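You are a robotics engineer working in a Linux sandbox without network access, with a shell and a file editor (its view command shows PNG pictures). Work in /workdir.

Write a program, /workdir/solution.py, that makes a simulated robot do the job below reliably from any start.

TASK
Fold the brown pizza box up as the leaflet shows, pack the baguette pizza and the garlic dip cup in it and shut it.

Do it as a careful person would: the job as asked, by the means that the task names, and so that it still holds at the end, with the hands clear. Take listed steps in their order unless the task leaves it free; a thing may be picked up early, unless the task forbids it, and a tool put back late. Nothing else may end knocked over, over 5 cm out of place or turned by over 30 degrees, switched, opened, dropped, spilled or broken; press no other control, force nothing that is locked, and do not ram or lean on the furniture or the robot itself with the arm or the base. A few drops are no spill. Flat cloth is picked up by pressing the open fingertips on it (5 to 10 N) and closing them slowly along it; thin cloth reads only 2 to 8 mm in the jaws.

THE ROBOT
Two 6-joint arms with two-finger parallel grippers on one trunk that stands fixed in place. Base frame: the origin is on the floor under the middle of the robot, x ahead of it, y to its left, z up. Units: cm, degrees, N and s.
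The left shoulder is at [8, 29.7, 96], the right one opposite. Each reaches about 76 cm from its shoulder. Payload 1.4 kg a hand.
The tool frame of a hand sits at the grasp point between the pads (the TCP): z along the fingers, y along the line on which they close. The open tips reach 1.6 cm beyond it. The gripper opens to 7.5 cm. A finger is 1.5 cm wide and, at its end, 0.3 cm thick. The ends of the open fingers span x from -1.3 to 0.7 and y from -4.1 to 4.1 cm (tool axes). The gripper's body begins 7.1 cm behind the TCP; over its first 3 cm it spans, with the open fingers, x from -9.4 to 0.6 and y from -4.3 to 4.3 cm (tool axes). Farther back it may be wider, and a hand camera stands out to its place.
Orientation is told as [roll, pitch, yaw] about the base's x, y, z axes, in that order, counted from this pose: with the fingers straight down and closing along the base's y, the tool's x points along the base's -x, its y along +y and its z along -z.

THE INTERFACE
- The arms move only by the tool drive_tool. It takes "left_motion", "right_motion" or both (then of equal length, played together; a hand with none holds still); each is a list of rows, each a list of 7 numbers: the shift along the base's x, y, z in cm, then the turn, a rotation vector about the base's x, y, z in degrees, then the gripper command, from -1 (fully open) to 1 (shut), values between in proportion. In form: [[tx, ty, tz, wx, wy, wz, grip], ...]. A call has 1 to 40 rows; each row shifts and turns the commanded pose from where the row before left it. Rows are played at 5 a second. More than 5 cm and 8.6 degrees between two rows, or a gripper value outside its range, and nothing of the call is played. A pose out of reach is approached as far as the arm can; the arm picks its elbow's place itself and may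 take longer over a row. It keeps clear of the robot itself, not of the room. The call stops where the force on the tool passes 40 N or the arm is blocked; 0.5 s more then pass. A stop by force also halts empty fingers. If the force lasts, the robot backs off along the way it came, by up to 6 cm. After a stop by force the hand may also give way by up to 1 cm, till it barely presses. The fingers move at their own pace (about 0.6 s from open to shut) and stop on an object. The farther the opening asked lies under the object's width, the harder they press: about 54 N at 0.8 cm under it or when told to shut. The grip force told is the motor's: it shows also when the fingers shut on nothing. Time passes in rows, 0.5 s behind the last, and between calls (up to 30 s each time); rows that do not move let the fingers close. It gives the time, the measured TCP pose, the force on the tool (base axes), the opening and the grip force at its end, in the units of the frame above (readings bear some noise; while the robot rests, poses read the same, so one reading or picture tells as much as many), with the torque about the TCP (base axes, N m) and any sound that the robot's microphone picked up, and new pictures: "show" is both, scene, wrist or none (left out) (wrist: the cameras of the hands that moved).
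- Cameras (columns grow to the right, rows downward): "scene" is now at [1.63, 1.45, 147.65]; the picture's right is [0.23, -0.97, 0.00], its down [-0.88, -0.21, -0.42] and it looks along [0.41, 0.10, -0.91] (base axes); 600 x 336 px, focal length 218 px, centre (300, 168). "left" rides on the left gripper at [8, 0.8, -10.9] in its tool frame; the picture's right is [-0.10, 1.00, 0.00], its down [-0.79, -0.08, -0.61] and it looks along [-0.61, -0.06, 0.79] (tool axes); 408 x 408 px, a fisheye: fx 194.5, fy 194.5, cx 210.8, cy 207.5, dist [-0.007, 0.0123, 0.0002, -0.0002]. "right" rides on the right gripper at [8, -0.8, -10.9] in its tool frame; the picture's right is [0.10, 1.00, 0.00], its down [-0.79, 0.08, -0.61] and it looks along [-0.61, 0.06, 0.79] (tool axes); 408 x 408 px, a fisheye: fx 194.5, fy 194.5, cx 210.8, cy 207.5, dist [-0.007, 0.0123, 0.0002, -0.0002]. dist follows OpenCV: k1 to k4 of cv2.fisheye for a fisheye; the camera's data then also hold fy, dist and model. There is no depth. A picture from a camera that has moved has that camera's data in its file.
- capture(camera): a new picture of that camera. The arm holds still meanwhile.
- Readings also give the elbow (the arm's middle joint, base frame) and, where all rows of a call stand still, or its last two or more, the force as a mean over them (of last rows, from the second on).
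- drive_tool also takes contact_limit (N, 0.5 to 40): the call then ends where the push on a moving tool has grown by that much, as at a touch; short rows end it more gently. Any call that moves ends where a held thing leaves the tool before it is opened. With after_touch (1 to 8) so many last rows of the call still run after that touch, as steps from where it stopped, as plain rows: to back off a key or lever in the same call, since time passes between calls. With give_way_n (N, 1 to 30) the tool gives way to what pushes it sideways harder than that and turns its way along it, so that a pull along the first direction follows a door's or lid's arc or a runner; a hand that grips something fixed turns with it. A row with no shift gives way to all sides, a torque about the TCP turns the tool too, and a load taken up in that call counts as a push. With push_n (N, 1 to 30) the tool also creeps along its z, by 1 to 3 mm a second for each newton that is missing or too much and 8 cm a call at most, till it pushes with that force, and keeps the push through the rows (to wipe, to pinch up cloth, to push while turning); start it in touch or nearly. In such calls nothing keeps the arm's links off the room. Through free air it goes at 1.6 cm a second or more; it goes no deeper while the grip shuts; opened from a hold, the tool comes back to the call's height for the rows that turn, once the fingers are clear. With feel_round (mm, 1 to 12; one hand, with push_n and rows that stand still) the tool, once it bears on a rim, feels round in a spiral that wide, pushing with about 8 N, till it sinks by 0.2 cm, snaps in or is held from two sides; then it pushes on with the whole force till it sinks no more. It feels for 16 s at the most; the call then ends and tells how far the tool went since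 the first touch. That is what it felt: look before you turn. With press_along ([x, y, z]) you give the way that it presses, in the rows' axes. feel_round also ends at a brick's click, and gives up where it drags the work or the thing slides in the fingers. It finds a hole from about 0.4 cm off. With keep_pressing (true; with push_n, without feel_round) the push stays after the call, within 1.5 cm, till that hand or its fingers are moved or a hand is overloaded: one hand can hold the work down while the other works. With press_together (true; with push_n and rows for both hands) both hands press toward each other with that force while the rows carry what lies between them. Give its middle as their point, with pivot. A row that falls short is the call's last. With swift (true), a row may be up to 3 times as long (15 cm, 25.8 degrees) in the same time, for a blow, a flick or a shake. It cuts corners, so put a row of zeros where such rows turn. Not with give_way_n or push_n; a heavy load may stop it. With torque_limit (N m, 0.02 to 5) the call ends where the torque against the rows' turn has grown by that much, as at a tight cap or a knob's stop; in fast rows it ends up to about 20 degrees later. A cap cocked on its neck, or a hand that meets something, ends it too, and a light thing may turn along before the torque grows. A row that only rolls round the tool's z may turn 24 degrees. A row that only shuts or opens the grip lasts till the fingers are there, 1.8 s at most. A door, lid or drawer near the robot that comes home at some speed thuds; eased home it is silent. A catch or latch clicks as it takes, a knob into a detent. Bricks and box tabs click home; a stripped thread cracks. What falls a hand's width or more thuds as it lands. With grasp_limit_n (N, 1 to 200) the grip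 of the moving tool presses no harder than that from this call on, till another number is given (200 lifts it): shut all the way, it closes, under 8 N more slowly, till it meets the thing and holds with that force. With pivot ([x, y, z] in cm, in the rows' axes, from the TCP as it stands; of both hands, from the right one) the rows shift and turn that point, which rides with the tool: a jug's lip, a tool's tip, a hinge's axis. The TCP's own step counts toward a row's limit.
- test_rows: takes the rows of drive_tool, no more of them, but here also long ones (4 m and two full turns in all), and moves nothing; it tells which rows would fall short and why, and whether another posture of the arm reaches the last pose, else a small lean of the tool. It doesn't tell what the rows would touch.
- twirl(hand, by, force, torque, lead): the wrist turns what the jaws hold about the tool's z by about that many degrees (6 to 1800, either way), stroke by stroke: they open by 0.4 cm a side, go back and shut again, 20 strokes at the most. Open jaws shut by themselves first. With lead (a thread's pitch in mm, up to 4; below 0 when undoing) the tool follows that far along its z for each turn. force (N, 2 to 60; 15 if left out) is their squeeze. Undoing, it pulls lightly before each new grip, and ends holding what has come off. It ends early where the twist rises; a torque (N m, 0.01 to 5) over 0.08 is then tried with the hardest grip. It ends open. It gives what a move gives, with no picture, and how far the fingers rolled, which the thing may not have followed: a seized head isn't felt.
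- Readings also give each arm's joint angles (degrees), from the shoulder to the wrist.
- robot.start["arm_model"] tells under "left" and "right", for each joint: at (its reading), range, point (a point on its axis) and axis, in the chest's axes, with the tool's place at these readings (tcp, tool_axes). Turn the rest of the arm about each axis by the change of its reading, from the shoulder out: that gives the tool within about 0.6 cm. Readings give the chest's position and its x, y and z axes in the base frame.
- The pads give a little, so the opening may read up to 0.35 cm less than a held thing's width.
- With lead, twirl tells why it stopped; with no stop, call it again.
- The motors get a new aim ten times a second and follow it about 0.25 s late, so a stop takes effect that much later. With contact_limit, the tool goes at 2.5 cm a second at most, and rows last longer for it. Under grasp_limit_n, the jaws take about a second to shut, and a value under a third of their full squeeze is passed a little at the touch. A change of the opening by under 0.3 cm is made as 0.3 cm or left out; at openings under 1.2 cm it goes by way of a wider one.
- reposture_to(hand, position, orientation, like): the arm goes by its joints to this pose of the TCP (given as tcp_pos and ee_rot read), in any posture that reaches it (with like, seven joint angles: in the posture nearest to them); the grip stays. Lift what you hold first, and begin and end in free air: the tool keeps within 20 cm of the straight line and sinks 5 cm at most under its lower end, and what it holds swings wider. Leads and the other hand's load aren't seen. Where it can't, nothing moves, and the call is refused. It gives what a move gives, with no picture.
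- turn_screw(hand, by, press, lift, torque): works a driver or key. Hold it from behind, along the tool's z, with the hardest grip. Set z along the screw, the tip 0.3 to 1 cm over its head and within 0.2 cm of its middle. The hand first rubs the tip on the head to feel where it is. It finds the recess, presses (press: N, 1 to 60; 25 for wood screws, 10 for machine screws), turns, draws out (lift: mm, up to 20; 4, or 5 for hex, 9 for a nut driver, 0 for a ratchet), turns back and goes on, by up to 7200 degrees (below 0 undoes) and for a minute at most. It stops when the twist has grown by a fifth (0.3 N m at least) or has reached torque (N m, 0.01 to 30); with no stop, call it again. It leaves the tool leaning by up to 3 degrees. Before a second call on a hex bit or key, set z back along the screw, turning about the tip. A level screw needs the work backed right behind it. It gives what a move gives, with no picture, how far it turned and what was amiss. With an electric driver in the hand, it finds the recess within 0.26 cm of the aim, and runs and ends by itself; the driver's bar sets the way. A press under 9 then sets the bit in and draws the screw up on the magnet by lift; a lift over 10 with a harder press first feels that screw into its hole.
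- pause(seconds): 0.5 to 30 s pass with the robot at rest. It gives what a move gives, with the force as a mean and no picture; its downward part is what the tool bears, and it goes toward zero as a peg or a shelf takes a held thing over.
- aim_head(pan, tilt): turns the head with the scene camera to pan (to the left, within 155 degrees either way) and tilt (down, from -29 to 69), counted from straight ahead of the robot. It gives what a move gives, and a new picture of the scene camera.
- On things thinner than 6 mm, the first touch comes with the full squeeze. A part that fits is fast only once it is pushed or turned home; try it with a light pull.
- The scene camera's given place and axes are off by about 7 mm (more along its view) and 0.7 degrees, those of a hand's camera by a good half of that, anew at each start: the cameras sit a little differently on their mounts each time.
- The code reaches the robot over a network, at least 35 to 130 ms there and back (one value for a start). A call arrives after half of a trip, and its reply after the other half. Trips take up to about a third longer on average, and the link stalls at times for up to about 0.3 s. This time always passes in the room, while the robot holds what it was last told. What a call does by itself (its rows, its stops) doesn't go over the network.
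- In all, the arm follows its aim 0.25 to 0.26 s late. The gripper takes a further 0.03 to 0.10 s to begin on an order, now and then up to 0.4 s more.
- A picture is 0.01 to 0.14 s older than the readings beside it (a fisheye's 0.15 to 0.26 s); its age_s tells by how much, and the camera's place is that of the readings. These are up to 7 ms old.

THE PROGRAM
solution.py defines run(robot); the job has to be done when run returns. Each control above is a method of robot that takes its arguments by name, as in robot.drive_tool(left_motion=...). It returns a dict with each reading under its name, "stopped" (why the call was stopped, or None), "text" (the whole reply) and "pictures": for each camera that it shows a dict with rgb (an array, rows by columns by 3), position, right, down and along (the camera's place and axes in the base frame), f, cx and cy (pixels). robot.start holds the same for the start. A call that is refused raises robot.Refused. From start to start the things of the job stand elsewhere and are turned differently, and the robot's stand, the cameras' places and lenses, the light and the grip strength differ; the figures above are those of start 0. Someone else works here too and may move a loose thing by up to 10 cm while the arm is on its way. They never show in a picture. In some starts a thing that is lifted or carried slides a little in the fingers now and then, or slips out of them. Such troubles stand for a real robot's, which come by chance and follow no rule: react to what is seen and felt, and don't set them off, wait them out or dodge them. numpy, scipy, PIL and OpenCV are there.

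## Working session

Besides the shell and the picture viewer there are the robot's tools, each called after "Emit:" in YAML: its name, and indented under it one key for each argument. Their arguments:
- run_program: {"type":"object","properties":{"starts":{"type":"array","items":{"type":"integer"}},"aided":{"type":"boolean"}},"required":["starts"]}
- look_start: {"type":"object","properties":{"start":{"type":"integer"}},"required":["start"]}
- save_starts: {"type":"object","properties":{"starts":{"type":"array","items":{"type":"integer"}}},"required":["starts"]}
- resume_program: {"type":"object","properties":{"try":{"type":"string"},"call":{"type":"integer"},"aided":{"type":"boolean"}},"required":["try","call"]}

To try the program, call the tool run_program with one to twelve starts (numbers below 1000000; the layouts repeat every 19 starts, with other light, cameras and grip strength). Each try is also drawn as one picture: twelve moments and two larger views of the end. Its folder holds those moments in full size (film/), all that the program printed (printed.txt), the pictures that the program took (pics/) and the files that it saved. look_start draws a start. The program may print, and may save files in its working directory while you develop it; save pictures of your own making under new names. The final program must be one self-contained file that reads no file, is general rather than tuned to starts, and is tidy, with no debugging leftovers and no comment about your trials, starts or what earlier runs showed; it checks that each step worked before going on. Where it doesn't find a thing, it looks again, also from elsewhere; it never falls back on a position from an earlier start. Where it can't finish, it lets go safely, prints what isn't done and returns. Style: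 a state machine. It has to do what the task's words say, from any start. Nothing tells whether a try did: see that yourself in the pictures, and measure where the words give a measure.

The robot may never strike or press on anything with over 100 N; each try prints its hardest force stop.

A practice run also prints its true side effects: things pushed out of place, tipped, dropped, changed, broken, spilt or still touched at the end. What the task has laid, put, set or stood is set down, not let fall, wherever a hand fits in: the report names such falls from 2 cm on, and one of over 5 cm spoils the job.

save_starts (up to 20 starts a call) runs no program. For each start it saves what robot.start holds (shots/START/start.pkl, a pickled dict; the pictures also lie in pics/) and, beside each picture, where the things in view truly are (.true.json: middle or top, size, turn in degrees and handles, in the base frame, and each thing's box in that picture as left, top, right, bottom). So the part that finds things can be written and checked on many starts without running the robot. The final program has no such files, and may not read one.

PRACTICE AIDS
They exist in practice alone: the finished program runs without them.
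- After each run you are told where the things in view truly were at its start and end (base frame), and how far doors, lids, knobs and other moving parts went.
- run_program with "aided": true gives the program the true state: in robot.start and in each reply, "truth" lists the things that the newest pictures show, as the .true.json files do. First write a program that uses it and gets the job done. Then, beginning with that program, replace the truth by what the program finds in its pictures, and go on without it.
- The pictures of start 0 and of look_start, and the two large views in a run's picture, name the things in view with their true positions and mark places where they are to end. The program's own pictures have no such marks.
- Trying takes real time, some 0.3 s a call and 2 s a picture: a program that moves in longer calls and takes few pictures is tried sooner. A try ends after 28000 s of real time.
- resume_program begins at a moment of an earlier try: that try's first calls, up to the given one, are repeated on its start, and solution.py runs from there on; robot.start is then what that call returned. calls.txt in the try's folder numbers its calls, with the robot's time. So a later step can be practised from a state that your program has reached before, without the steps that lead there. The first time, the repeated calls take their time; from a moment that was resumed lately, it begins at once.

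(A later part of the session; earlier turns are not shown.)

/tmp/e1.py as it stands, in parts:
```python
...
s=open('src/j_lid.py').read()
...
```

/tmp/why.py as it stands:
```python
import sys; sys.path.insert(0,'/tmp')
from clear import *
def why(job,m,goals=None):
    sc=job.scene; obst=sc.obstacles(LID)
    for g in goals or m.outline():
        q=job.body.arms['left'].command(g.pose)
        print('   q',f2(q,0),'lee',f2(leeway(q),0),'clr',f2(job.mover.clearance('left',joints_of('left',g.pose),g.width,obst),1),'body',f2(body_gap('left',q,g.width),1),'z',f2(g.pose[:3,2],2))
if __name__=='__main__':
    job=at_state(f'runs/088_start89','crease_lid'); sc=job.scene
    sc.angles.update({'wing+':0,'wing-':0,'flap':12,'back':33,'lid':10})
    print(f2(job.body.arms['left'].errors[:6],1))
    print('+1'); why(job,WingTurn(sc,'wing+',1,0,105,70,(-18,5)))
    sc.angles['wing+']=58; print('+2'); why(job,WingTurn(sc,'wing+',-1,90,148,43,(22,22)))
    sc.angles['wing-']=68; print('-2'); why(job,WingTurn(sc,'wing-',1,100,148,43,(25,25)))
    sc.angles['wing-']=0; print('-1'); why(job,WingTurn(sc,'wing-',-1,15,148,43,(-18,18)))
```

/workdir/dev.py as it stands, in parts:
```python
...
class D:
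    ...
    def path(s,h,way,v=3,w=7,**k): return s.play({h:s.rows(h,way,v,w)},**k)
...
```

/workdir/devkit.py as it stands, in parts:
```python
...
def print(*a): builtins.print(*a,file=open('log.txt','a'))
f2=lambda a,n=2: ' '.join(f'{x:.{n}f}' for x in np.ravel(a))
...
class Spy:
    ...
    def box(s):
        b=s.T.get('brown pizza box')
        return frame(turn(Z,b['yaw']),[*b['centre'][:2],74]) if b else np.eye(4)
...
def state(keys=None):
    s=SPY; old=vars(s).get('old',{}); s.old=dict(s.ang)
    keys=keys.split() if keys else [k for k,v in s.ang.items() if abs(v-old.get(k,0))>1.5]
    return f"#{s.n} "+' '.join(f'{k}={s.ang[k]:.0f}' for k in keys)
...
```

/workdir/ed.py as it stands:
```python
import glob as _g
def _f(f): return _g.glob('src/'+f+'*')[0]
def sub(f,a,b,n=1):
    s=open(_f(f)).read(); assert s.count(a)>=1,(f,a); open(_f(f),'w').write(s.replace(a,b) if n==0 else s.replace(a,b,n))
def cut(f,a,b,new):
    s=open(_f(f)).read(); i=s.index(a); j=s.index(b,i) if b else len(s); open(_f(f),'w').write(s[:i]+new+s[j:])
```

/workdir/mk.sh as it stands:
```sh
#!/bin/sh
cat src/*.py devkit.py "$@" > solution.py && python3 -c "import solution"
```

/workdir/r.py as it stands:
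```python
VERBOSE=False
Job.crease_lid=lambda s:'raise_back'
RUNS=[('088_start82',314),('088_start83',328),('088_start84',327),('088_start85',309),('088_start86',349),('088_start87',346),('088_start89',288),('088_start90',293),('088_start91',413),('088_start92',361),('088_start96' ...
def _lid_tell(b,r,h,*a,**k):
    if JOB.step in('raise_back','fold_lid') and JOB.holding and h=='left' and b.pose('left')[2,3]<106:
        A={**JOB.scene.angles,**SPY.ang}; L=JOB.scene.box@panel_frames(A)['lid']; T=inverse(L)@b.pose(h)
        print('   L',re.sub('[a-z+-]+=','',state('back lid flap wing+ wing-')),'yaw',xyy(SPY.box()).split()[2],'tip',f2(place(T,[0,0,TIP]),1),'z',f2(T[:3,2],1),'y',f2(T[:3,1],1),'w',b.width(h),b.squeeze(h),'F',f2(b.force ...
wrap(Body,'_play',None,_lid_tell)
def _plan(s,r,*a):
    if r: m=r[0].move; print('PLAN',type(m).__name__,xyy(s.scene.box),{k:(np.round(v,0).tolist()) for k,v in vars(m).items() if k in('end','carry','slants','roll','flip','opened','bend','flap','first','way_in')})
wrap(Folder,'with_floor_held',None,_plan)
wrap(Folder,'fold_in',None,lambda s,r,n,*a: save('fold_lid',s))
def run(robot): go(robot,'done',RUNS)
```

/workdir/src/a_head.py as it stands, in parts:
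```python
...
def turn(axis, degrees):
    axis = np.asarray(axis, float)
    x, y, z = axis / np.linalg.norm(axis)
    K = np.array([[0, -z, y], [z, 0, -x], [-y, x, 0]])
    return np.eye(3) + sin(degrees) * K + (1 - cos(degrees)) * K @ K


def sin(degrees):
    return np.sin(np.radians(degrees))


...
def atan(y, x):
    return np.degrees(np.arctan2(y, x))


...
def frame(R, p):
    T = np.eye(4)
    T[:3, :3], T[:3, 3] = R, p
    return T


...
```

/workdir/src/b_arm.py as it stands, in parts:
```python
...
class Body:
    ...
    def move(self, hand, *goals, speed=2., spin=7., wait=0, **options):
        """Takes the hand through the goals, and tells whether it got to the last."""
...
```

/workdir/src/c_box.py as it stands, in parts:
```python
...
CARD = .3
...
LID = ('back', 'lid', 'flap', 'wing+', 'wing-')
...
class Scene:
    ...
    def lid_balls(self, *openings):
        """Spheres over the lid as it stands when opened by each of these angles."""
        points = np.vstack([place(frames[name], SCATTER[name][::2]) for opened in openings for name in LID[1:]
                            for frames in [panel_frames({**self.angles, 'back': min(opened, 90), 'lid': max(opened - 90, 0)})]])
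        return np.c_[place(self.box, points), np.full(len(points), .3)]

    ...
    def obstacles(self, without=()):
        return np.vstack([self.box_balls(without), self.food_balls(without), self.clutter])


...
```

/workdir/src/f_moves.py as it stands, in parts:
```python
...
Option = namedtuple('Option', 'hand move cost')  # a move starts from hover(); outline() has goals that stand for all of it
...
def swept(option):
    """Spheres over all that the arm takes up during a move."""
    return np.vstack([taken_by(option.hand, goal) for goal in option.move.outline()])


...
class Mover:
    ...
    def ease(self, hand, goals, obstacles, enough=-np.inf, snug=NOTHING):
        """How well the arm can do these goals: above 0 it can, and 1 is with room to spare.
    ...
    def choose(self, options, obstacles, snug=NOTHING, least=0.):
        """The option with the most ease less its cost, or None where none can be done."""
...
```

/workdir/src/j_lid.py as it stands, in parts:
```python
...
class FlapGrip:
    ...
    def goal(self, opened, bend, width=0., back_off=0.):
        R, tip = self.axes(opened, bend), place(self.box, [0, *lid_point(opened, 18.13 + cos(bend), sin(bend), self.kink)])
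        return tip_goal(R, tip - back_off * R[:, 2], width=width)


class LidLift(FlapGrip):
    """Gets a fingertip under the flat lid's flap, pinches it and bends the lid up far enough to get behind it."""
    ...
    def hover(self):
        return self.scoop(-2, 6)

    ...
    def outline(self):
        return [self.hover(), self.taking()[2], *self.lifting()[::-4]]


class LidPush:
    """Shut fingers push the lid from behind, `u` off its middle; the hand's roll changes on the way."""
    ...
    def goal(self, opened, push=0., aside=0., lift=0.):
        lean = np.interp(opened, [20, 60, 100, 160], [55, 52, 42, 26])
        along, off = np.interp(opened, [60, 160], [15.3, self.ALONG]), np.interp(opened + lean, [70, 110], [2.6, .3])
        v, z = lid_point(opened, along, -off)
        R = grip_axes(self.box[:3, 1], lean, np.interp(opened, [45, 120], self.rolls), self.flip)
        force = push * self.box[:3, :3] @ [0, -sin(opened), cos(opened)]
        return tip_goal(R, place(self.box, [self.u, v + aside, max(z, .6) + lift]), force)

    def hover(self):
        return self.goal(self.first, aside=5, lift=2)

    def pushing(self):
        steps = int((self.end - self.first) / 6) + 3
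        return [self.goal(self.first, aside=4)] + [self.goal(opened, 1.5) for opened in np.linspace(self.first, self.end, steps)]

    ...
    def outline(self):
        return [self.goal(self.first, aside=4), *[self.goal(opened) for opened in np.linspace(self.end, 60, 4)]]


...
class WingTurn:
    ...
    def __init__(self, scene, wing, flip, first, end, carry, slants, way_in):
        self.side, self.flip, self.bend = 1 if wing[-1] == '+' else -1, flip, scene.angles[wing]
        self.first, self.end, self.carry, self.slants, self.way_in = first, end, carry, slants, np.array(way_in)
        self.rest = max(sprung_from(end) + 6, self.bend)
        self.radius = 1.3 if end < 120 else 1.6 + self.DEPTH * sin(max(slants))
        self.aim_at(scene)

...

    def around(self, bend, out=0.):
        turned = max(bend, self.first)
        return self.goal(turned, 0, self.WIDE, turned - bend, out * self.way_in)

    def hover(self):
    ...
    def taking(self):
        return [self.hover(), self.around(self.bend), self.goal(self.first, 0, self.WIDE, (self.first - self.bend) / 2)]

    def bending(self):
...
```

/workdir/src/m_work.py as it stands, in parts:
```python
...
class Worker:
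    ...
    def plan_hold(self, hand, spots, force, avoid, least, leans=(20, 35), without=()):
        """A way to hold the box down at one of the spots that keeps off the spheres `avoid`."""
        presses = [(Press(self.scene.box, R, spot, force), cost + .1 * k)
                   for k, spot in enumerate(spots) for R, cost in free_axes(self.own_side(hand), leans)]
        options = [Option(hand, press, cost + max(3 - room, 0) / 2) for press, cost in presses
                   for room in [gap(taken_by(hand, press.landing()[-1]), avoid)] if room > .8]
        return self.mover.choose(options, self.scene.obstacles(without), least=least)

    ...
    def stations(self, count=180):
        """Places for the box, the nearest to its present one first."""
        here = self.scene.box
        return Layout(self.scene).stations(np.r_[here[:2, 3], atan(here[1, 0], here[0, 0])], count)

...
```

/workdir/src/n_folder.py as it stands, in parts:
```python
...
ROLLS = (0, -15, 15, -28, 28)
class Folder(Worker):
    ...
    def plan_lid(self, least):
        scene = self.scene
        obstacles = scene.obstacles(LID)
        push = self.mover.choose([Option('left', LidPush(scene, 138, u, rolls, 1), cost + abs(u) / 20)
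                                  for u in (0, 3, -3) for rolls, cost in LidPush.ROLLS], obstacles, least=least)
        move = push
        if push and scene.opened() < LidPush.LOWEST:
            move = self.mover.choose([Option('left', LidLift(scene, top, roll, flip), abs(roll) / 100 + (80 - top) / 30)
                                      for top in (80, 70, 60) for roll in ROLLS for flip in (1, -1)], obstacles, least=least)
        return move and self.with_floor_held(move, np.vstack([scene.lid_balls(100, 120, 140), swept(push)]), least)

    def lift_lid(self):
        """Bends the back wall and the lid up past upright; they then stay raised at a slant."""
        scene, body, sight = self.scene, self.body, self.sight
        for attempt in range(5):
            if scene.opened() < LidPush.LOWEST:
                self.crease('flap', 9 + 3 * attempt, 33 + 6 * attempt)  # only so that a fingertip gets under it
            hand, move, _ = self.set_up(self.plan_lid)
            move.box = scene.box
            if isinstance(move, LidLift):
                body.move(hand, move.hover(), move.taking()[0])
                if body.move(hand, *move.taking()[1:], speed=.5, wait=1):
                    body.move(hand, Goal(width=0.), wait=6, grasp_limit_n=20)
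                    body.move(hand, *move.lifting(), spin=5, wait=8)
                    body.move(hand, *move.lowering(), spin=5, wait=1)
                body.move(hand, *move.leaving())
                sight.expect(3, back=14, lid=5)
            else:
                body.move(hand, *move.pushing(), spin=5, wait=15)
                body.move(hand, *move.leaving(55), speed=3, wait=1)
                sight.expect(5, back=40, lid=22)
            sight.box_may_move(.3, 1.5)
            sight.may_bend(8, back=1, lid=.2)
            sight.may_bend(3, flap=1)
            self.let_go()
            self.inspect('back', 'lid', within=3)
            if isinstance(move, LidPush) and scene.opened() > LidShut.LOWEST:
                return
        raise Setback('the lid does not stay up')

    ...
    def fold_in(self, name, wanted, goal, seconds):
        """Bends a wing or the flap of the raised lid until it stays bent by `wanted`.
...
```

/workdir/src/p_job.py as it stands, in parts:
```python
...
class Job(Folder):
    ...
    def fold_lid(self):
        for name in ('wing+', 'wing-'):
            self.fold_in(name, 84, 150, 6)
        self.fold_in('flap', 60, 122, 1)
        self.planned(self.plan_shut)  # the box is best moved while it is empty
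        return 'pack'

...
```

```bash
cd /workdir && cat runs/097_start82/log.txt | cut -c1-190; cat src/l_layout.py
```

```text
  #317 see l ok 0.2 -0.1 -0.0 1.3 top=86/79~0 inner=93/100~0
STROKE #319 t795 from -0 end 30 0.0 0.0 1.0 1.0 inset 0.93 z -0.08 skew -0.1
  felt 1.57
  -> #322 bear-=89 side-=89 fear-=90 bear+=89 front=89 side+=89 top=79 inner=100 fear+=90
STROKE #329 t813 from 2 end 30 3.0 0.0 1.0 1.0 inset 1.06 z -0.06 skew -0.1
  felt 1.54
  -> #332 flap=5
STROKE #339 t832 from 6 end 33 3.0 0.0 1.0 1.0 inset 2.27 z -0.08 skew 0.1
  felt 2.42
  -> #342 flap=8
STROKE #349 t849 from 8 end 38 3.0 0.0 1.0 1.0 inset 2.26 z -0.05 skew 0.1
  felt 2.32
  -> #352 flap=13
raise_back: the arms cannot reach for the next move
  #359 find True 0.2 -0.1 -0.0 0.9 
=== raise_back at #359 t=889 #359 
raise_back: the arms cannot reach for the next move
  #362 find True 0.2 -0.2 -0.0 1.0 
=== raise_back at #362 t=908 #362 
raise_back: the arms cannot reach for the next move
  #365 find True 0.2 -0.2 -0.0 1.0 
=== raise_back at #365 t=928 #365 
raise_back: the arms cannot reach for the next move
  #368 find True 0.2 -0.3 -0.1 1.0 
=== raise_back at #368 t=949 #368 
raise_back: the arms cannot reach for the next move
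  #371 find True 0.2 -0.3 -0.1 1.0 
=== raise_back at #371 t=969 #371 
raise_back: the arms cannot reach for the next move
  #374 find True 0.2 -0.3 -0.1 1.0 
=== raise_back at #374 t=991 #374 
raise_back: the arms cannot reach for the next move
  #377 find True 0.2 -0.3 -0.1 1.0 
=== raise_back at #377 t=1014 #377 
raise_back: the arms cannot reach for the next move
Not done: raise_back, fold_lid, pack, shut
END t=1014 #378 bear-=89 side-=89 back=-0 wing-=0 lid=0 fear-=90 bear+=89 front=89 side+=89 top=79 wing+=0 inner=100 flap=13 fear+=90


# ---------------------------------------------------------------- sharing out the table

class Layout:
    """Finds places for the box, and for the loose food that is in the way there."""
    # Rectangles in the box's frame as (half width, from v, to v)
    BLANK = [(13.6, -15, 14.4), (9.3, -19.1, 35.6), (12.2, 14, 31.5)]
    WORK = [(15.5, -9, 31), (14, -16.5, 0), (9.5, -20, 37), (6.5, -28, 0)]
    BOX, BOX_WORK = [(9.6, -10, 35.6), (12.2, 14, 31.5)], [(11, -12, 37), (14, 14, 31), (5, -19, 0)]

    def __init__(self, scene):
        self.scene, self.loose = scene, scene.loose()
        self.own, self.work = (self.BLANK, self.WORK) if scene.angles['front'] < 70 else (self.BOX, self.BOX_WORK)
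        self.low = scene.clutter[scene.clutter[:, 2] < scene.table + 2]

    @cached_property
    def spots(self):
        return {name: self._spots(name) for name in self.loose}

    @staticmethod
    def outside(rectangles, box, points):
        """Seen from above, how far the points are outside the rectangles."""
        u, v = np.moveaxis((points[..., :2] - box[:2, 3]) @ box[:2, :2], -1, 0)
        offs = [(abs(u) - half, np.maximum(v0 - v, v - v1)) for half, v0, v1 in rectangles]
        return np.min([np.hypot(np.maximum(a, 0), np.maximum(b, 0)) + np.minimum(np.maximum(a, b), 0) for a, b in offs], 0)

    @staticmethod
    def spine(name, pose):
        """Points along a food's middle; it reaches half its width beyond them."""
        half = (FOOD[name].length - FOOD[name].width) / 2
        return place(pose, np.outer(np.linspace(-half, half, 5), X))[:, :2]

    def _spots(self, name):
        """Poses on the free table, with their spines and their margins to the edges and the clutter."""
        scene, radius = self.scene, FOOD[name].width / 2
        grid = np.mgrid[28:67:1.5, scene.right_edge + radius + .8:14:1.2, 0:180:30 if name == 'baguette' else 180]
        poses = np.array([frame(turn(Z, yaw), [x, y, scene.table]) for x, y, yaw in grid.reshape(3, -1).T])
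        spines = np.array([self.spine(name, pose) for pose in poses])
        from_clutter = cdist(spines.reshape(-1, 2), self.low[:, :2]).min(1, initial=99).reshape(-1, 5) - 4
        margins = np.minimum((spines - [scene.front_edge + .5, scene.right_edge]).min(2) + .5, from_clutter).min(1) - radius
        return poses[margins > 1], spines[margins > 1], margins[margins > 1]

    def _leeway(self, name, spines, station):
        """How far a food is from the work at the station and from the box's way there."""
        ways = [self.outside(self.own, between(self.scene.box, station, t), spines) for t in (.33, .67)]
        return np.min([self.outside(self.work, station, spines), *ways], 0).min(-1) - FOOD[name].width / 2

    def _places(self, name, station, others):
        """Poses for a food, the cheapest first, that keep off the spines of the others."""
        poses, spines, margins = self.spots[name]
        margins = np.minimum(margins, self._leeway(name, spines, station) + .2)
        margins = np.minimum(margins, self.outside(self.own, self.scene.box, spines).min(1) - 2.9)
        for spine in others:
            margins = np.minimum(margins, np.linalg.norm(spines[:, :, None] - spine, axis=-1).min((1, 2)) - 6.8)
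        costs = (np.linalg.norm(poses[:, :2, 3] - self.scene.food[name][:2, 3], axis=1) / 60
                 + np.maximum(poses[:, 0, 3] - 55, 0) / 25 + np.maximum(2.5 - margins, 0) / 5)
        return [(poses[k], costs[k]) for k in np.argsort(costs) if margins[k] > .7]

    def nearer(self, name):
        """Free places within easy reach for a food, each with its cost."""
        poses, spines, margins = self.spots[name]
        margins = np.minimum(margins, self.outside(self.own, self.scene.box, spines).min(1) - 5)
        for each in self.loose:
            spine = self.spine(each, self.scene.food[each])
            margins = np.minimum(margins, np.linalg.norm(spines[:, :, None] - spine, axis=-1).min((1, 2)) - 6.8 * (each != name))
        costs = abs(poses[:, 0, 3] - 42) / 15 + np.linalg.norm(poses[:, :2, 3] - self.scene.food[name][:2, 3], axis=1) / 60
        return [(poses[k], costs[k]) for k in np.argsort(costs) if margins[k] > 1.2]

    def in_the_way(self, station, slack=0.):
        return [name for name in self.loose if self._leeway(name, self.spine(name, self.scene.food[name]), station) < -slack]

    def borne(self, station):
        """How far the spots at which the fingers pin the card lie within the table's edges."""
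        return self.scene.within_edges(place(station, [(-7.8, -9, 0), (-7.8, 7, 0), (-7, 23.5, 0), (0, self.own[1][1] - 1.5, 0)]))

    def clearing(self, station):
        """The cost of clearing a station, and the moves for it: each a food with the places that it may go to."""
        now = {name: self.spine(name, self.scene.food[name]) for name in self.loose}
        in_the_way = self.in_the_way(station)
        if not in_the_way:
            return 0, []
        plans = [(np.inf, [])]
        for order in [in_the_way[:1]] * (len(in_the_way) == 1) + [self.loose, self.loose[::-1]] * (len(self.loose) > 1):
            ends, moves = {name: now[name] for name in self.loose if name not in order}, {}
            for name in sorted(order):  # the long baguette has the first choice
                earlier = [now[n] for n in order[order.index(name) + 1:]]
                moves[name] = self._places(name, station, [*ends.values(), *earlier])
                if not moves[name]:
                    break
                ends[name] = self.spine(name, moves[name][0][0])
            else:
                plans.append((sum(1 + moves[name][0][1] for name in order), [(name, moves[name]) for name in order]))
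        return min(plans, key=lambda plan: plan[0])

    def stations(self, near, count=180):
        """Places for the box that the table bears and that can be cleared, the best first."""
        scene, found = self.scene, []
        for x, y, yaw in np.mgrid[34:50:1., 5:22:2., -6:20:4.].reshape(3, -1).T:
            pose = frame(turn(Z, yaw), [x, y, scene.table])
            if self.borne(pose) > 1:
                cramped = max(2 - self.outside(self.work, pose, self.low).min(initial=99), 0)
                found.append((np.linalg.norm(([x, y, yaw] - near) * [1, .5, .35]) + 3 * cramped, pose))
        found = sorted(found, key=lambda pair: pair[0])[:count]
        found = [(cost + self.clearing(pose)[0], pose) for cost, pose in found]
        return [pose for cost, pose in sorted(found, key=lambda pair: pair[0]) if cost < np.inf]
```

```bash
cd /workdir && cat > /tmp/w2.py <<'EOF'
import sys; sys.path.insert(0,'/tmp')
from why import *
job=state('runs/097_start82/state_359.pkl'); sc=job.scene
print(f2(sc.box[:2,3],1),sc.front_edge,sc.right_edge,{k:f2(v[:2,3],0) for k,v in sc.food.items()})
st=job.stations(600); print(len(st)); 
ys=np.array([[s[0,3],s[1,3],atan(s[1,0],s[0,0])] for s in st]); print(ys.min(0),ys.max(0))
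low=sc.clutter[(sc.clutter[:,1]>30)]; print('clutter left',len(low), low.min(0), low.max(0))
here=sc.box
for x in (36,40,44):
  for y in (5,9,13,17):
    row=[]
    for yaw in (-6,2,10,18):
        sc.box=frame(turn(Z,yaw),[x,y,74]); obst=sc.obstacles(LID)
        e1=max(job.mover.ease('left',LidLift(sc,top,roll,flip).outline(),obst) for top in (80,60) for roll in ROLLS for flip in (1,-1))
        e2=max(job.mover.ease('left',LidPush(sc,138,u,r,1).outline(),obst) for u in (0,3,-3) for r,c in LidPush.ROLLS)
        row.append(f'{e1:5.1f} {e2:4.1f} {"Y" if job.plan_lid(0.) else "-"}')
    print(x,y,' | '.join(row))
sc.box=here
for roll in (0,-15,-28): print(roll); why(job,LidLift(sc,70,roll,1))
EOF
python3 /tmp/w2.py
```

```text
40.7 17.5 25.0 -17.0 {'cup': '60 -10', 'baguette': '53 -6'}
600
[35.  5. -6.] [49. 21. 18.]
clutter left 139 [33.6270059  31.86558819 75.06251751  2.5       ] [79.91039598 81.55280324 99.06251751  2.5       ]
36 5   1.0  1.0 - |   1.0  1.0 Y |   0.1  0.6 - |  -1.1 -2.1 -
36 9   0.6  1.0 - |   1.0  1.0 - |  -0.1  0.6 - |  -1.2 -2.1 -
36 13  -0.6  1.0 - |   0.3  1.0 - |  -0.9  0.7 - |  -1.3 -2.1 -
36 17  -2.3 -0.4 - |  -1.9  0.2 - |  -1.6 -0.4 - |  -1.8 -2.1 -
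40 5   1.0  1.0 - |   1.0  1.0 Y |   0.9  1.0 - |   0.1 -0.3 -
40 9   0.4  1.0 - |   1.0  1.0 Y |   1.0  1.0 - |  -0.5 -0.3 -
40 13  -1.3  1.0 - |   0.7  1.0 - |   0.3  1.0 - |  -1.2 -0.3 -
40 17  -2.0  0.4 - |  -1.4  0.6 - |  -0.5  1.0 - |  -1.5 -0.2 -
44 5   1.0  1.0 - |   1.0  1.0 Y |   1.0  1.0 - |   1.0  1.0 -
44 9  -0.1  1.0 - |   1.0  1.0 - |   1.0  1.0 - |   0.5  1.0 -
44 13  -1.4  1.0 - |   0.7  1.0 - |   1.0  1.0 - |  -0.2  1.0 -
44 17  -1.7  1.0 - |  -1.4  1.0 - |  -0.5  1.0 - |  -0.6  1.0 -
0
   q 47 89 14 124 -38 59 lee -36 clr 2.2 body 2.9 z 0.04 -0.82 -0.57
   q 45 95 14 116 -39 57 lee -28 clr -0.2 body 4.4 z 0.04 -0.82 -0.57
   q 13 28 71 83 -9 10 lee 5 clr 16.1 body 6.5 z 0.01 -0.13 -0.99
   q 34 52 53 96 -31 37 lee -8 clr 17.5 body 6.4 z 0.03 -0.57 -0.82
   q 44 90 14 121 -40 56 lee -33 clr 3.0 body 2.8 z 0.04 -0.82 -0.57
-15
   q 51 88 14 117 -48 56 lee -29 clr 2.3 body 3.7 z 0.30 -0.78 -0.55
   q 49 90 23 103 -49 54 lee -15 clr -2.4 body 7.5 z 0.30 -0.78 -0.55
   q 14 12 92 63 -12 10 lee 25 clr 17.5 body 9.9 z 0.26 -0.11 -0.96
   q 38 37 77 74 -39 33 lee 14 clr 17.5 body 11.6 z 0.29 -0.54 -0.79
   q 48 75 41 99 -50 52 lee -11 clr 2.6 body 7.8 z 0.30 -0.78 -0.55
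-28
   q 55 73 44 93 -56 52 lee -5 clr 3.0 body 5.6 z 0.51 -0.70 -0.51
   q 52 71 61 74 -57 48 lee 14 clr -2.0 body 5.7 z 0.51 -0.70 -0.51
   q 16 0 108 46 -14 8 lee 42 clr 17.5 body 11.1 z 0.47 -0.09 -0.88
   q 41 26 96 55 -45 28 lee 33 clr 17.5 body 8.5 z 0.49 -0.48 -0.72
   q 51 61 68 75 -58 46 lee 13 clr 3.2 body 5.8 z 0.51 -0.70 -0.51
```

```bash
cd /workdir && cat > /tmp/w3.py <<'EOF'
import sys; sys.path.insert(0,'/tmp')
from why import *
job=state('runs/097_start82/state_359.pkl'); sc=job.scene
for x,y,yaw in ((36,9,2),(40,9,2),(40,13,2),(40,13,10),(44,13,6),(44,9,-2),(40,17,6)):
    sc.box=frame(turn(Z,yaw),[x,y,74]); obst=sc.obstacles(LID); row=[]
    for end in (138,130,122):
        r=''
        for u in (0,3,-3,5,-5):
            push=job.mover.choose([Option('left',LidPush(sc,end,u,rolls,1),c) for rolls,c in LidPush.ROLLS],obst)
            avoid=push and np.vstack([sc.lid_balls(100,end-15,end+2),swept(push)])
            for spots in ([(0,-2,CARD),(3,-2,CARD),(0,-4,CARD),(3,-4.5,CARD)],[(5.5,-4,CARD),(-5,-4,CARD)]):
                h=push and job.plan_hold('right',spots,-20*Z,avoid,0.,(20,35,45))
                r+='Y' if h else '-' if push else 'x'
            r+=' '
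        row.append(r)
    print(x,y,yaw,' | '.join(row))
EOF
python3 /tmp/w3.py; grep -n "def free_axes" -A12 src/*.py
```

```text
36 9 2 -- -- -- -- xx  | YY YY YY YY xx  | YY YY YY YY xx 
40 9 2 Y- Y- Y- Y- Y-  | YY YY YY YY YY  | YY YY YY YY YY 
40 13 2 -- -- -- -- --  | YY YY YY YY YY  | YY YY YY YY YY 
40 13 10 -- -- xx -- xx  | Y- Y- xx Y- xx  | YY YY xx YY xx 
44 13 6 Y- Y- Y- Y- Y-  | Y- Y- Y- Y- Y-  | YY YY YY YY YY 
44 9 -2 -- -- -- -- --  | YY YY YY YY YY  | YY YY YY YY YY 
40 17 6 -- -- xx -- xx  | YY YY xx YY xx  | YY YY xx YY xx 
src/h_ears.py:6:def free_axes(towards, leans):
src/h_ears.py-7-    """Tool axes for shut fingers, leaning towards each of some level directions, with a cost for the lean."""
src/h_ears.py-8-    for direction in towards:
src/h_ears.py-9-        for lean in leans:
src/h_ears.py-10-            for yaw in range(0, 360, 30):
src/h_ears.py-11-                yield turn(cross(Z, direction), lean) @ grip_axes(turn(Z, yaw) @ Y), lean / 100
src/h_ears.py-12-
src/h_ears.py-13-
src/h_ears.py-14-def blend(R0, R1, t):
src/h_ears.py-15-    return Rotation.from_rotvec(np.clip(t, 0, 1) * Rotation.from_matrix(R1 @ R0.T).as_rotvec()).as_matrix() @ R0
src/h_ears.py-16-
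src/h_ears.py-17-
src/h_ears.py-18-class EarSweep:
```

```bash
cd /workdir && cat > /tmp/e6.py <<'EOF'
from ed import *
sub('n_','LidPush(scene, 138, u, rolls, 1)','LidPush(scene, 130, u, rolls, 1)')
sub('n_','scene.lid_balls(100, 120, 140)','scene.lid_balls(100, 115, 132)')
sub('n_','body.move(hand, *move.pushing(), spin=5, wait=15)','body.move(hand, *move.pushing(), spin=5, wait=40)')
EOF
python3 /tmp/e6.py; ./mk.sh r.py
```

```text
(no output)
```

Emit:
resume_program:
  try: "088_start82"
  call: 314
  aided: true

```text
start 82: the program ran to its end; ended at 1594 s after 270 calls; force stops 0; side effects: none; picture: runs/098_start82/film.png
truly, at the start (base frame, cm): brown pizza box middle [42.1, 22.4, 74.1], turned 25.0 degrees; baguette pizza middle [37.0, -10.3, 75.3], turned 50.0 degrees; brown pizza box inside top [42.1, 22.6, 74.3], turned 25.0 degrees; garlic dip cup middle [60.5, -10.5, 75.4], turned -176.0 degrees; brown pizza box left back ear middle [27.1, 28.3, 74.1], turned to 0.0 degrees (shut 90.0, open 0.0); brown pizza box left side middle [32.0, 17.7, 74.1], turned to 0.0 degrees (shut 90.0, open 0.0); brown pizza box back wall middle [37.2, 33.1, 74.1], turned to -0.0 degrees (shut 90.0, open 0.0); brown pizza box left lid wing middle [23.1, 39.2, 74.1], turned to 0.0 degrees (shut 90.0, open 0.0); brown pizza box lid middle [32.5, 43.2, 74.1], turned to 0.0 degrees (shut 90.0, open 0.0); brown pizza box left front ear middle [37.0, 6.9, 74.1], turned to 0.0 degrees (shut 90.0, open 0.0); brown pizza box right back ear middle [47.4, 37.7, 74.1], turned to 0.0 degrees (shut 90.0, open 0.0); brown pizza box front wall middle [47.1, 11.8, 74.1], turned to -0.0 degrees (shut 90.0, open 0.0); brown pizza box right side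 middle [52.3, 27.1, 74.1], turned to 0.0 degrees (shut 90.0, open 0.0); brown pizza box wall top middle [48.1, 9.5, 74.1], turned to 0.0 degrees (shut 90.0, open 0.0); brown pizza box right lid wing middle [41.7, 47.8, 74.1], turned to 0.0 degrees (shut 90.0, open 0.0); brown pizza box inner wall middle [49.1, 7.3, 74.1], turned to 0.0 degrees (shut 90.0, open 0.0)
truly, at the end (base frame, cm): brown pizza box middle [40.2, 13.6, 74.1], turned -1.0 degrees; brown pizza box inside top [40.2, 13.7, 74.3], turned -1.0 degrees; brown pizza box left back ear middle [33.7, 22.8, 76.3], turned to 91.7 degrees (shut 90.0, open 0.0); brown pizza box back wall middle [40.4, 23.2, 76.3], turned to 88.6 degrees (shut 90.0, open 0.0)
truly, parts that move: brown pizza box left back ear turns from 90 (shut) to 0 (open) degrees: 0 at the start, 0 to 91.7 on the way, 91.7 at the end; brown pizza box left side turns from 90 (shut) to 0 (open) degrees: 0 at the start, 0 to 89.4 on the way, 89.4 at the end; brown pizza box back wall turns from 90 (shut) to 0 (open) degrees: -0 at the start, -0 to 90.6 on the way, 88.6 at the end; brown pizza box left lid wing turns from 90 (shut) to 0 (open) degrees: 0 at the start, 0 to 147 on the way, 87.5 at the end; brown pizza box lid turns from 90 (shut) to 0 (open) degrees: 0 at the start, -0.1 to 93.5 on the way, 93.5 at the end; brown pizza box left front ear turns from 90 (shut) to 0 (open) degrees: 0 at the start, 0 to 90.9 on the way, 89.5 at the end; brown pizza box right back ear turns from 90 (shut) to 0 (open) degrees: 0 at the start, 0 to 93.4 on the way, 91.7 at the end; brown pizza box front wall turns from 90 (shut) to 0 (open) degrees: -0 at the start, -0 to 90.6 on the way, 89.4 at the end
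```

```bash
cd /workdir && sed -n '/PLAN LidLift/,$p' runs/098_start82/log.txt | sed 's/ inner=93.100~0//; s/ top=86.79~0//' | grep -v "^   S\|held\| food \|see . ok [-0-9. ]*$" | cut -c1-170
```

```text
PLAN LidLift 40.0 13.0 2.0 {'end': 80, 'roll': -28, 'flip': 1, 'flap': 9.0, 'opened': -0.0}
SLIDE 40.4 17.7 3.1 -> 40.0 13.0 2.0
  slide from 40.4 17.7 3.1 ('left', '0 4', '0.9 -0.5 0.0', '0.0 0.0 -1.0')
  #351 box moved -0.6 -3.8 0.0
  slid 40.1 13.5 2.9
PLAN LidLift 40.1 13.5 2.9 {'end': 80, 'roll': -28, 'flip': 1, 'flap': 8.0, 'opened': -0.0}
   L #360 0 -0 10 0 0 yaw 2.0 tip 0.1 36.5 7.3 z 0.5 -0.7 -0.5 y -0.0 0.6 -0.8 w 2.16 0.1 F 0 -2 -1
   L #362 0 -0 10 0 0 yaw 2.0 tip 0.0 36.1 2.1 z 0.5 -0.7 -0.5 y -0.0 0.6 -0.8 w 2.16 0.0 F -1 -3 2
   L #363 3 3 10 0 0 yaw 2.0 tip 0.2 33.3 0.9 z 0.5 -0.8 -0.5 y -0.0 0.5 -0.9 w 2.16 0.2 F -0 1 -0
   L #364 2 4 28 0 0 yaw 2.0 tip 0.1 33.0 1.0 z 0.5 -0.8 -0.4 y -0.0 0.5 -0.9 w 0.25 21.9 F -1 2 0
   L #365 62 16 11 0 0 yaw 2.0 tip 0.2 33.3 0.6 z 0.5 -0.9 -0.2 y 0.0 0.2 -1.0 w 0.25 22.5 F -1 1 1
   L #366 21 2 13 0 0 yaw 2.0 tip 0.3 33.3 0.6 z 0.5 -0.9 -0.2 y -0.0 0.2 -1.0 w 0.25 21.8 F 0 1 0
   L #367 21 2 13 0 0 yaw 2.0 tip -1.6 36.3 1.7 z 0.5 -0.9 -0.2 y -0.0 0.2 -1.0 w 4.03 0.1 F 0 -2 1
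PLAN LidPush 40.2 13.3 2.8 {'end': 130, 'flip': 1, 'first': 24.0}
   L #376 21 2 13 0 0 yaw 2.0 tip 0.1 34.5 -1.9 z 0.5 -0.9 -0.2 y -0.0 0.2 -1.0 w 0.0 4.0 F -1 -3 1
   L #379 91 39 13 0 0 yaw 2.0 tip 0.2 28.0 0.0 z 0.0 -0.3 1.0 y -0.0 -1.0 -0.3 w 0.0 3.1 F -0 1 1
   L #380 43 18 13 0 0 yaw 2.0 tip 0.1 31.4 -6.2 z 0.4 -0.8 0.4 y -0.0 -0.4 -0.9 w 0.0 3.8 F -0 -1 -1
=== fold_lid at #383 t=959 #383 
PLAN WingTurn 40.1 13.6 2.6 {'flip': 1, 'bend': 0.0, 'first': 0.0, 'end': 105, 'carry': 0, 'slants': [-18, 5], 'way_in': [1, 5], 'opened': 62.0}
   L #389 43 18 13 0 0 yaw 2.0 tip 16.2 29.2 0.1 z 0.3 -1.0 -0.0 y 0.0 0.0 -1.0 w 5.98 0.1 F 1 1 0
   L #391 43 18 13 0 0 yaw 2.0 tip 11.2 28.0 0.2 z 0.3 -1.0 -0.0 y -0.0 0.0 -1.0 w 5.98 0.0 F 1 1 -0
   L #392 43 18 13 0 0 yaw 2.0 tip 11.0 28.2 0.1 z 0.3 -1.0 -0.0 y -0.0 0.0 -1.0 w 5.98 0.0 F 0 0 -1
   L #393 44 18 13 1 0 yaw 2.0 tip 11.1 28.4 0.0 z 0.3 -1.0 0.0 y 0.0 -0.0 -1.0 w 0.22 31.9 F -1 -1 -0
   L #395 36 32 5 104 0 yaw 2.0 tip 7.8 28.4 2.3 z 0.0 -1.0 0.1 y 1.0 0.0 0.2 w 0.25 32.4 F 2 0 2
   L #396 44 12 8 63 0 yaw 2.0 tip 9.6 28.4 2.2 z 0.1 -1.0 0.1 y 0.9 0.1 -0.5 w 0.32 31.2 F 1 2 -0
   L #397 43 13 8 60 0 yaw 2.0 tip 9.8 28.4 3.3 z 0.1 -1.0 0.1 y 0.9 0.1 -0.5 w 6.05 0.0 F -1 0 0
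   L #398 43 13 8 60 0 yaw 2.0 tip 12.3 29.1 8.0 z 0.1 -1.0 0.1 y 0.9 0.1 -0.5 w 6.05 0.0 F -2 -0 -0
  #401 see l ok 0.3 0.0 -0.1 0.5 lid=18/13~2 wing+=49/60~30 flap=13/9~7
PLAN WingTurn 40.3 13.4 2.7 {'flip': -1, 'bend': 59.0, 'first': 101.0, 'end': 150, 'carry': 0, 'slants': [22, 22], 'way_in': [7, 0], 'opened': 57.0}
   L #413 43 13 9 60 0 yaw 2.0 tip 10.0 34.6 2.6 z 0.2 -0.4 -0.9 y -1.0 0.0 -0.2 w 6.12 0.0 F 2 -0 1
   L #415 43 13 9 60 0 yaw 2.0 tip 9.1 27.3 2.0 z 0.2 -0.4 -0.9 y -1.0 0.0 -0.2 w 6.12 0.0 F 1 0 0
   L #416 43 13 9 60 0 yaw 2.0 tip 9.0 27.7 2.3 z 0.2 -0.4 -0.9 y -1.0 0.0 -0.2 w 6.12 0.0 F -0 0 0
   L #417 37 18 9 96 0 yaw 1.0 tip 8.5 27.8 3.1 z 0.2 -0.4 -0.9 y -1.0 0.0 -0.2 w 0.25 29.9 F -2 0 1
   L #419 37 18 9 144 0 yaw 0.0 tip 6.7 27.7 1.8 z 0.8 -0.4 -0.5 y -0.5 0.0 -0.8 w 0.25 30.3 F 0 -0 1
   L #420 40 15 9 101 0 yaw 0.0 tip 8.7 27.8 3.1 z 0.2 -0.4 -0.9 y -1.0 0.0 -0.2 w 0.22 28.9 F -2 1 -0
   L #421 40 15 9 84 0 yaw 0.0 tip 8.4 27.9 2.9 z 0.2 -0.4 -0.9 y -1.0 0.0 -0.2 w 6.01 0.0 F 0 0 0
   L #422 40 15 9 84 0 yaw 0.0 tip 8.9 34.6 3.1 z 0.2 -0.4 -0.9 y -1.0 0.0 -0.2 w 6.01 0.0 F -0 -1 -1
PLAN WingTurn 40.3 13.6 1.5 {'flip': -1, 'bend': 84.0, 'first': 99.0, 'end': 154.0, 'carry': 0, 'slants': [22, 22], 'way_in': [7, 0], 'opened': 55.0}
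  #430 see r ok 0.2 -0.1 -0.1 1.3 flap=5/9~4
   L #433 40 15 9 84 0 yaw 0.0 tip 9.0 34.4 2.4 z 0.1 -0.4 -0.9 y -1.0 0.0 -0.1 w 5.9 0.0 F 1 0 0
  #434 see l ok 0.3 -0.1 -0.1 1.1 flap=6/9~3
   L #435 40 15 9 84 0 yaw 0.0 tip 8.8 27.6 2.1 z 0.1 -0.4 -0.9 y -1.0 -0.0 -0.1 w 5.9 0.0 F 1 -1 0
   L #436 40 15 9 84 0 yaw 0.0 tip 8.6 27.6 2.0 z 0.1 -0.4 -0.9 y -1.0 0.0 -0.1 w 5.9 0.0 F 1 1 1
   L #437 40 14 9 98 0 yaw 0.0 tip 8.4 27.7 2.3 z 0.1 -0.4 -0.9 y -1.0 0.0 -0.1 w 0.22 30.3 F 1 0 -1
   L #439 39 15 2 152 0 yaw 0.0 tip 6.7 27.5 1.0 z 0.8 -0.4 -0.4 y -0.5 0.0 -0.9 w 0.25 31.2 F 1 -0 0
   L #440 41 13 8 99 0 yaw 0.0 tip 8.4 27.7 2.2 z 0.1 -0.4 -0.9 y -1.0 0.0 -0.2 w 0.25 31.2 F 0 0 -0
   L #441 41 13 8 91 0 yaw 0.0 tip 8.4 27.8 2.3 z 0.1 -0.4 -0.9 y -1.0 -0.0 -0.1 w 6.01 0.1 F 0 0 0
   L #442 41 13 8 91 0 yaw 0.0 tip 8.7 34.5 2.2 z 0.1 -0.4 -0.9 y -1.0 0.0 -0.1 w 6.01 0.1 F -0 -1 -0
=== fold_lid at #446 t=1161 #446 
PLAN WingTurn 40.4 13.6 0.9 {'flip': -1, 'bend': 0.0, 'first': 0.0, 'end': 105, 'carry': 0, 'slants': [-18, 5], 'way_in': [7, 0], 'opened': 55.0}
  #450 see r ok 0.3 -0.2 -0.1 0.8 flap=2/8~3
   L #453 41 13 8 91 0 yaw 0.0 tip -11.0 35.0 0.4 z 0.4 -0.9 -0.0 y -0.0 0.0 -1.0 w 6.16 0.0 F -1 0 0
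   L #455 41 13 8 91 0 yaw 0.0 tip -10.9 27.9 -0.0 z 0.4 -0.9 -0.0 y -0.0 -0.0 -1.0 w 6.16 0.1 F 1 1 -0
   L #456 41 13 8 91 0 yaw 0.0 tip -10.9 27.9 0.1 z 0.4 -0.9 -0.0 y -0.0 0.0 -1.0 w 6.16 0.1 F 0 1 -1
   L #457 41 14 8 91 0 yaw 0.0 tip -11.0 27.9 0.1 z 0.4 -0.9 0.0 y -0.0 -0.0 -1.0 w 0.22 31.0 F 1 0 0
   L #459 30 32 -3 91 104 yaw 0.0 tip -7.9 27.9 2.1 z -0.2 -0.8 -0.5 y -1.0 0.0 0.3 w 0.25 32.0 F -2 -1 3
   L #460 46 4 2 91 62 yaw -1.0 tip -9.1 28.0 1.8 z 0.2 -0.8 -0.5 y -0.9 0.0 -0.5 w 0.25 32.3 F -0 0 -2
   L #461 43 10 2 91 60 yaw -1.0 tip -9.4 27.9 2.2 z 0.2 -0.9 -0.4 y -0.9 0.0 -0.5 w 6.01 0.0 F 0 0 -0
   L #462 43 10 2 91 60 yaw -1.0 tip -9.7 34.8 2.6 z 0.2 -0.9 -0.4 y -0.9 0.0 -0.5 w 6.01 0.1 F -1 0 -0
PLAN WingTurn 40.4 13.5 -0.1 {'flip': 1, 'bend': 60.0, 'first': 75.0, 'end': 150, 'carry': 15, 'slants': [22, 22], 'way_in': [1, 5], 'opened': 53.0}
   L #473 42 10 2 91 60 yaw -1.0 tip -10.7 28.8 7.2 z 0.1 -0.9 -0.4 y 1.0 0.0 0.2 w 6.08 0.1 F -0 0 0
   L #475 42 10 2 91 60 yaw -1.0 tip -9.3 27.8 2.2 z 0.1 -0.9 -0.4 y 1.0 -0.0 0.2 w 6.08 0.0 F 0 -1 -0
   L #476 42 10 2 91 60 yaw -1.0 tip -9.3 27.9 2.2 z 0.1 -0.9 -0.4 y 1.0 -0.0 0.2 w 6.08 0.1 F -1 -1 -0
   L #477 42 11 2 91 75 yaw 0.0 tip -9.2 27.9 2.5 z 0.1 -0.9 -0.4 y 1.0 0.0 0.3 w 0.22 31.5 F 0 0 0
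   L #479 50 18 2 91 147 yaw 0.0 tip -6.7 28.0 1.4 z -0.3 -0.9 -0.2 y 0.5 0.0 -0.9 w 0.22 31.3 F -1 -0 -0
   L #480 40 13 2 91 87 yaw 0.0 tip -8.7 27.9 2.5 z 0.0 -0.9 -0.4 y 1.0 -0.0 0.0 w 0.22 31.1 F 1 -0 0
   L #481 40 13 2 91 86 yaw 0.0 tip -8.5 27.9 2.7 z 0.0 -0.9 -0.4 y 1.0 0.0 0.0 w 6.05 0.2 F 2 -0 0
   L #482 40 13 2 91 86 yaw 0.0 tip -8.8 28.8 7.5 z 0.0 -0.9 -0.4 y 1.0 0.0 0.0 w 6.05 0.0 F -0 -1 -0
  #485 see l ok 0.2 -0.2 -0.1 0.3 wing-=93/86~3
  #488 see l ok 0.1 -0.2 -0.1 0.2 wing-=90/86~1
=== fold_lid at #488 t=1305 #488 
PLAN FlapTurn 40.4 13.7 0.3 {'end': 122, 'roll': -38, 'flip': 1, 'flap': -0.0, 'opened': 52.0}
   L #496 40 13 2 91 86 yaw 0.0 tip -3.5 37.6 0.3 z 0.6 -0.8 0.0 y -0.0 -0.0 -1.0 w 4.97 0.0 F 0 -0 0
   L #498 40 13 2 91 86 yaw 0.0 tip 0.3 33.0 0.2 z 0.6 -0.8 0.0 y -0.0 -0.0 -1.0 w 4.97 0.1 F -0 0 0
   L #499 40 13 2 91 86 yaw 0.0 tip 0.2 33.0 0.0 z 0.6 -0.8 0.0 y -0.0 -0.0 -1.0 w 4.97 0.0 F -0 0 0
   L #500 40 13 -0 91 86 yaw 0.0 tip -0.0 32.8 0.1 z 0.6 -0.8 0.0 y -0.0 -0.0 -1.0 w 0.22 31.4 F 0 -1 0
   L #501 40 17 121 91 86 yaw 0.0 tip -0.1 31.5 -0.6 z 0.6 0.4 -0.7 y -0.0 0.9 0.5 w 0.25 31.7 F -2 1 2
   L #502 36 16 65 91 86 yaw 0.0 tip -0.2 32.3 0.7 z 0.6 -0.3 -0.7 y -0.0 0.9 -0.4 w 0.22 31.4 F -1 -1 1
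   L #503 36 15 64 91 86 yaw 0.0 tip -0.1 32.1 1.3 z 0.6 -0.3 -0.7 y -0.0 0.9 -0.4 w 5.04 0.1 F 0 1 -1
   L #504 36 15 64 91 86 yaw 0.0 tip -3.6 34.1 5.6 z 0.6 -0.3 -0.7 y -0.0 0.9 -0.4 w 5.04 0.1 F 0 1 0
=== fold_lid at #509 t=1359 #509 
=== pack at #510 t=1359 #510 
  #515 find True 0.2 -0.1 -0.1 0.4 
CARRY right baguette 53.5 -6.1 58.5 -> 39.6 15.1 45.4 true 53.2 -6.4 75.3 58.0 0.0
  #533 find True 0.2 -0.1 -0.1 0.5 
  #537 see r NO 0.2 -0.1 -0.1 0.5
CARRY right cup 61.2 -10.2 0.0 -> 44.9 9.9 -29.5 true 60.5 -10.5 75.4 -176.0 0.0
  #540 see r NO 0.2 -0.1 -0.1 0.5
  #553 find True 0.3 -0.1 -0.1 0.5 
=== shut at #557 t=1492 #557 
  reseat -7.6 -8.3 4.7 bears -7.6 -8.6 4.5
  #573 box moved 0.0 0.7 1.0
  #574 box moved 0.1 -0.9 -2.0
  #581 find True 0.3 -0.1 -0.0 0.4 flap=70/86
  #583 see l ok 0.3 -0.2 -0.0 0.4 bear-=88/92~2 lid=90/94~1 bear+=88/92~2 flap=70/86~2
=== done at #583 t=1589 #583 
The box is folded, packed and shut.
END t=1594 #584 bear-=92 side-=89 back=89 wing-=88 lid=94 fear-=90 bear+=92 front=89 side+=89 top=79 wing+=90 inner=100 flap=86 fear+=90
```

```bash
cd /workdir && cat > /tmp/e7.py <<'EOF'
from ed import *
sub('j_',"""        self.radius = 1.3 if end < 120 else 1.6 + self.DEPTH * sin(max(slants))
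""","""        self.radius = 1.3 if end < 120 else 1.6 + self.DEPTH * sin(max(slants))
""")
sub('j_',"""    def around(self, bend, out=0.):
        turned = max(bend, self.first)
        return self.goal(turned, 0, self.WIDE, turned - bend, out * self.way_in)
""","""    def around(self, bend, out=0.):
        turned = max(bend, self.first)
        return self.goal(turned, 0, self.WIDE, turned - bend, out * self.way_in)
""")
sub('j_',"""        return [self.hover(), self.around(self.bend), self.goal(self.first, 0, self.WIDE, (self.first - self.bend) / 2)]
""","""        lag = self.first - self.bend  # jaws that close askew press the lid away from them
        return [self.hover(), self.around(self.bend), self.goal(self.first, 0, self.WIDE, lag / 2, (0, -lag / 70))]
""")
sub('p_',"self.fold_in(name, 84, 150, 6)","self.fold_in(name, 84, 151, 7)")
EOF
python3 /tmp/e7.py; cat M; cat mock2.py | head -80
```

```text
#!/bin/sh
export OMP_NUM_THREADS=1 OPENBLAS_NUM_THREADS=1
python3 mock.py $1 0 2 4 6 8 10 12 14 16 18 > /tmp/m0 2>&1 & python3 mock.py $1 1 3 5 7 9 11 13 15 17 > /tmp/m1 2>&1; wait; cat /tmp/m0 /tmp/m1 | cut -c1-260
def patch_mock(job,m,out):
    def expect(spread,f=job.sight.expect,**a):
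        if len(a)==1 and list(a)[0][1:4]=='ear': a={k:80 for k in a}; f(1,**{'side'+list(a)[0][-1]:80})
        f(spread,**a)
    job.sight.expect=expect
    Stroke.gain=lambda s: (6 if s.end<100 and s.bend>70 else max(.6*(s.end-11)-s.bend,0))/.8
    Roll.turned=lambda s,t,w: setattr(s,'o',getattr(s,'o',38)+22) or s.o
    def hold(option,f=job.hold):
        try: return f(option)
        except Setback as e:
            if 'slipped' in str(e): return True
            raise
    job.hold=hold
```

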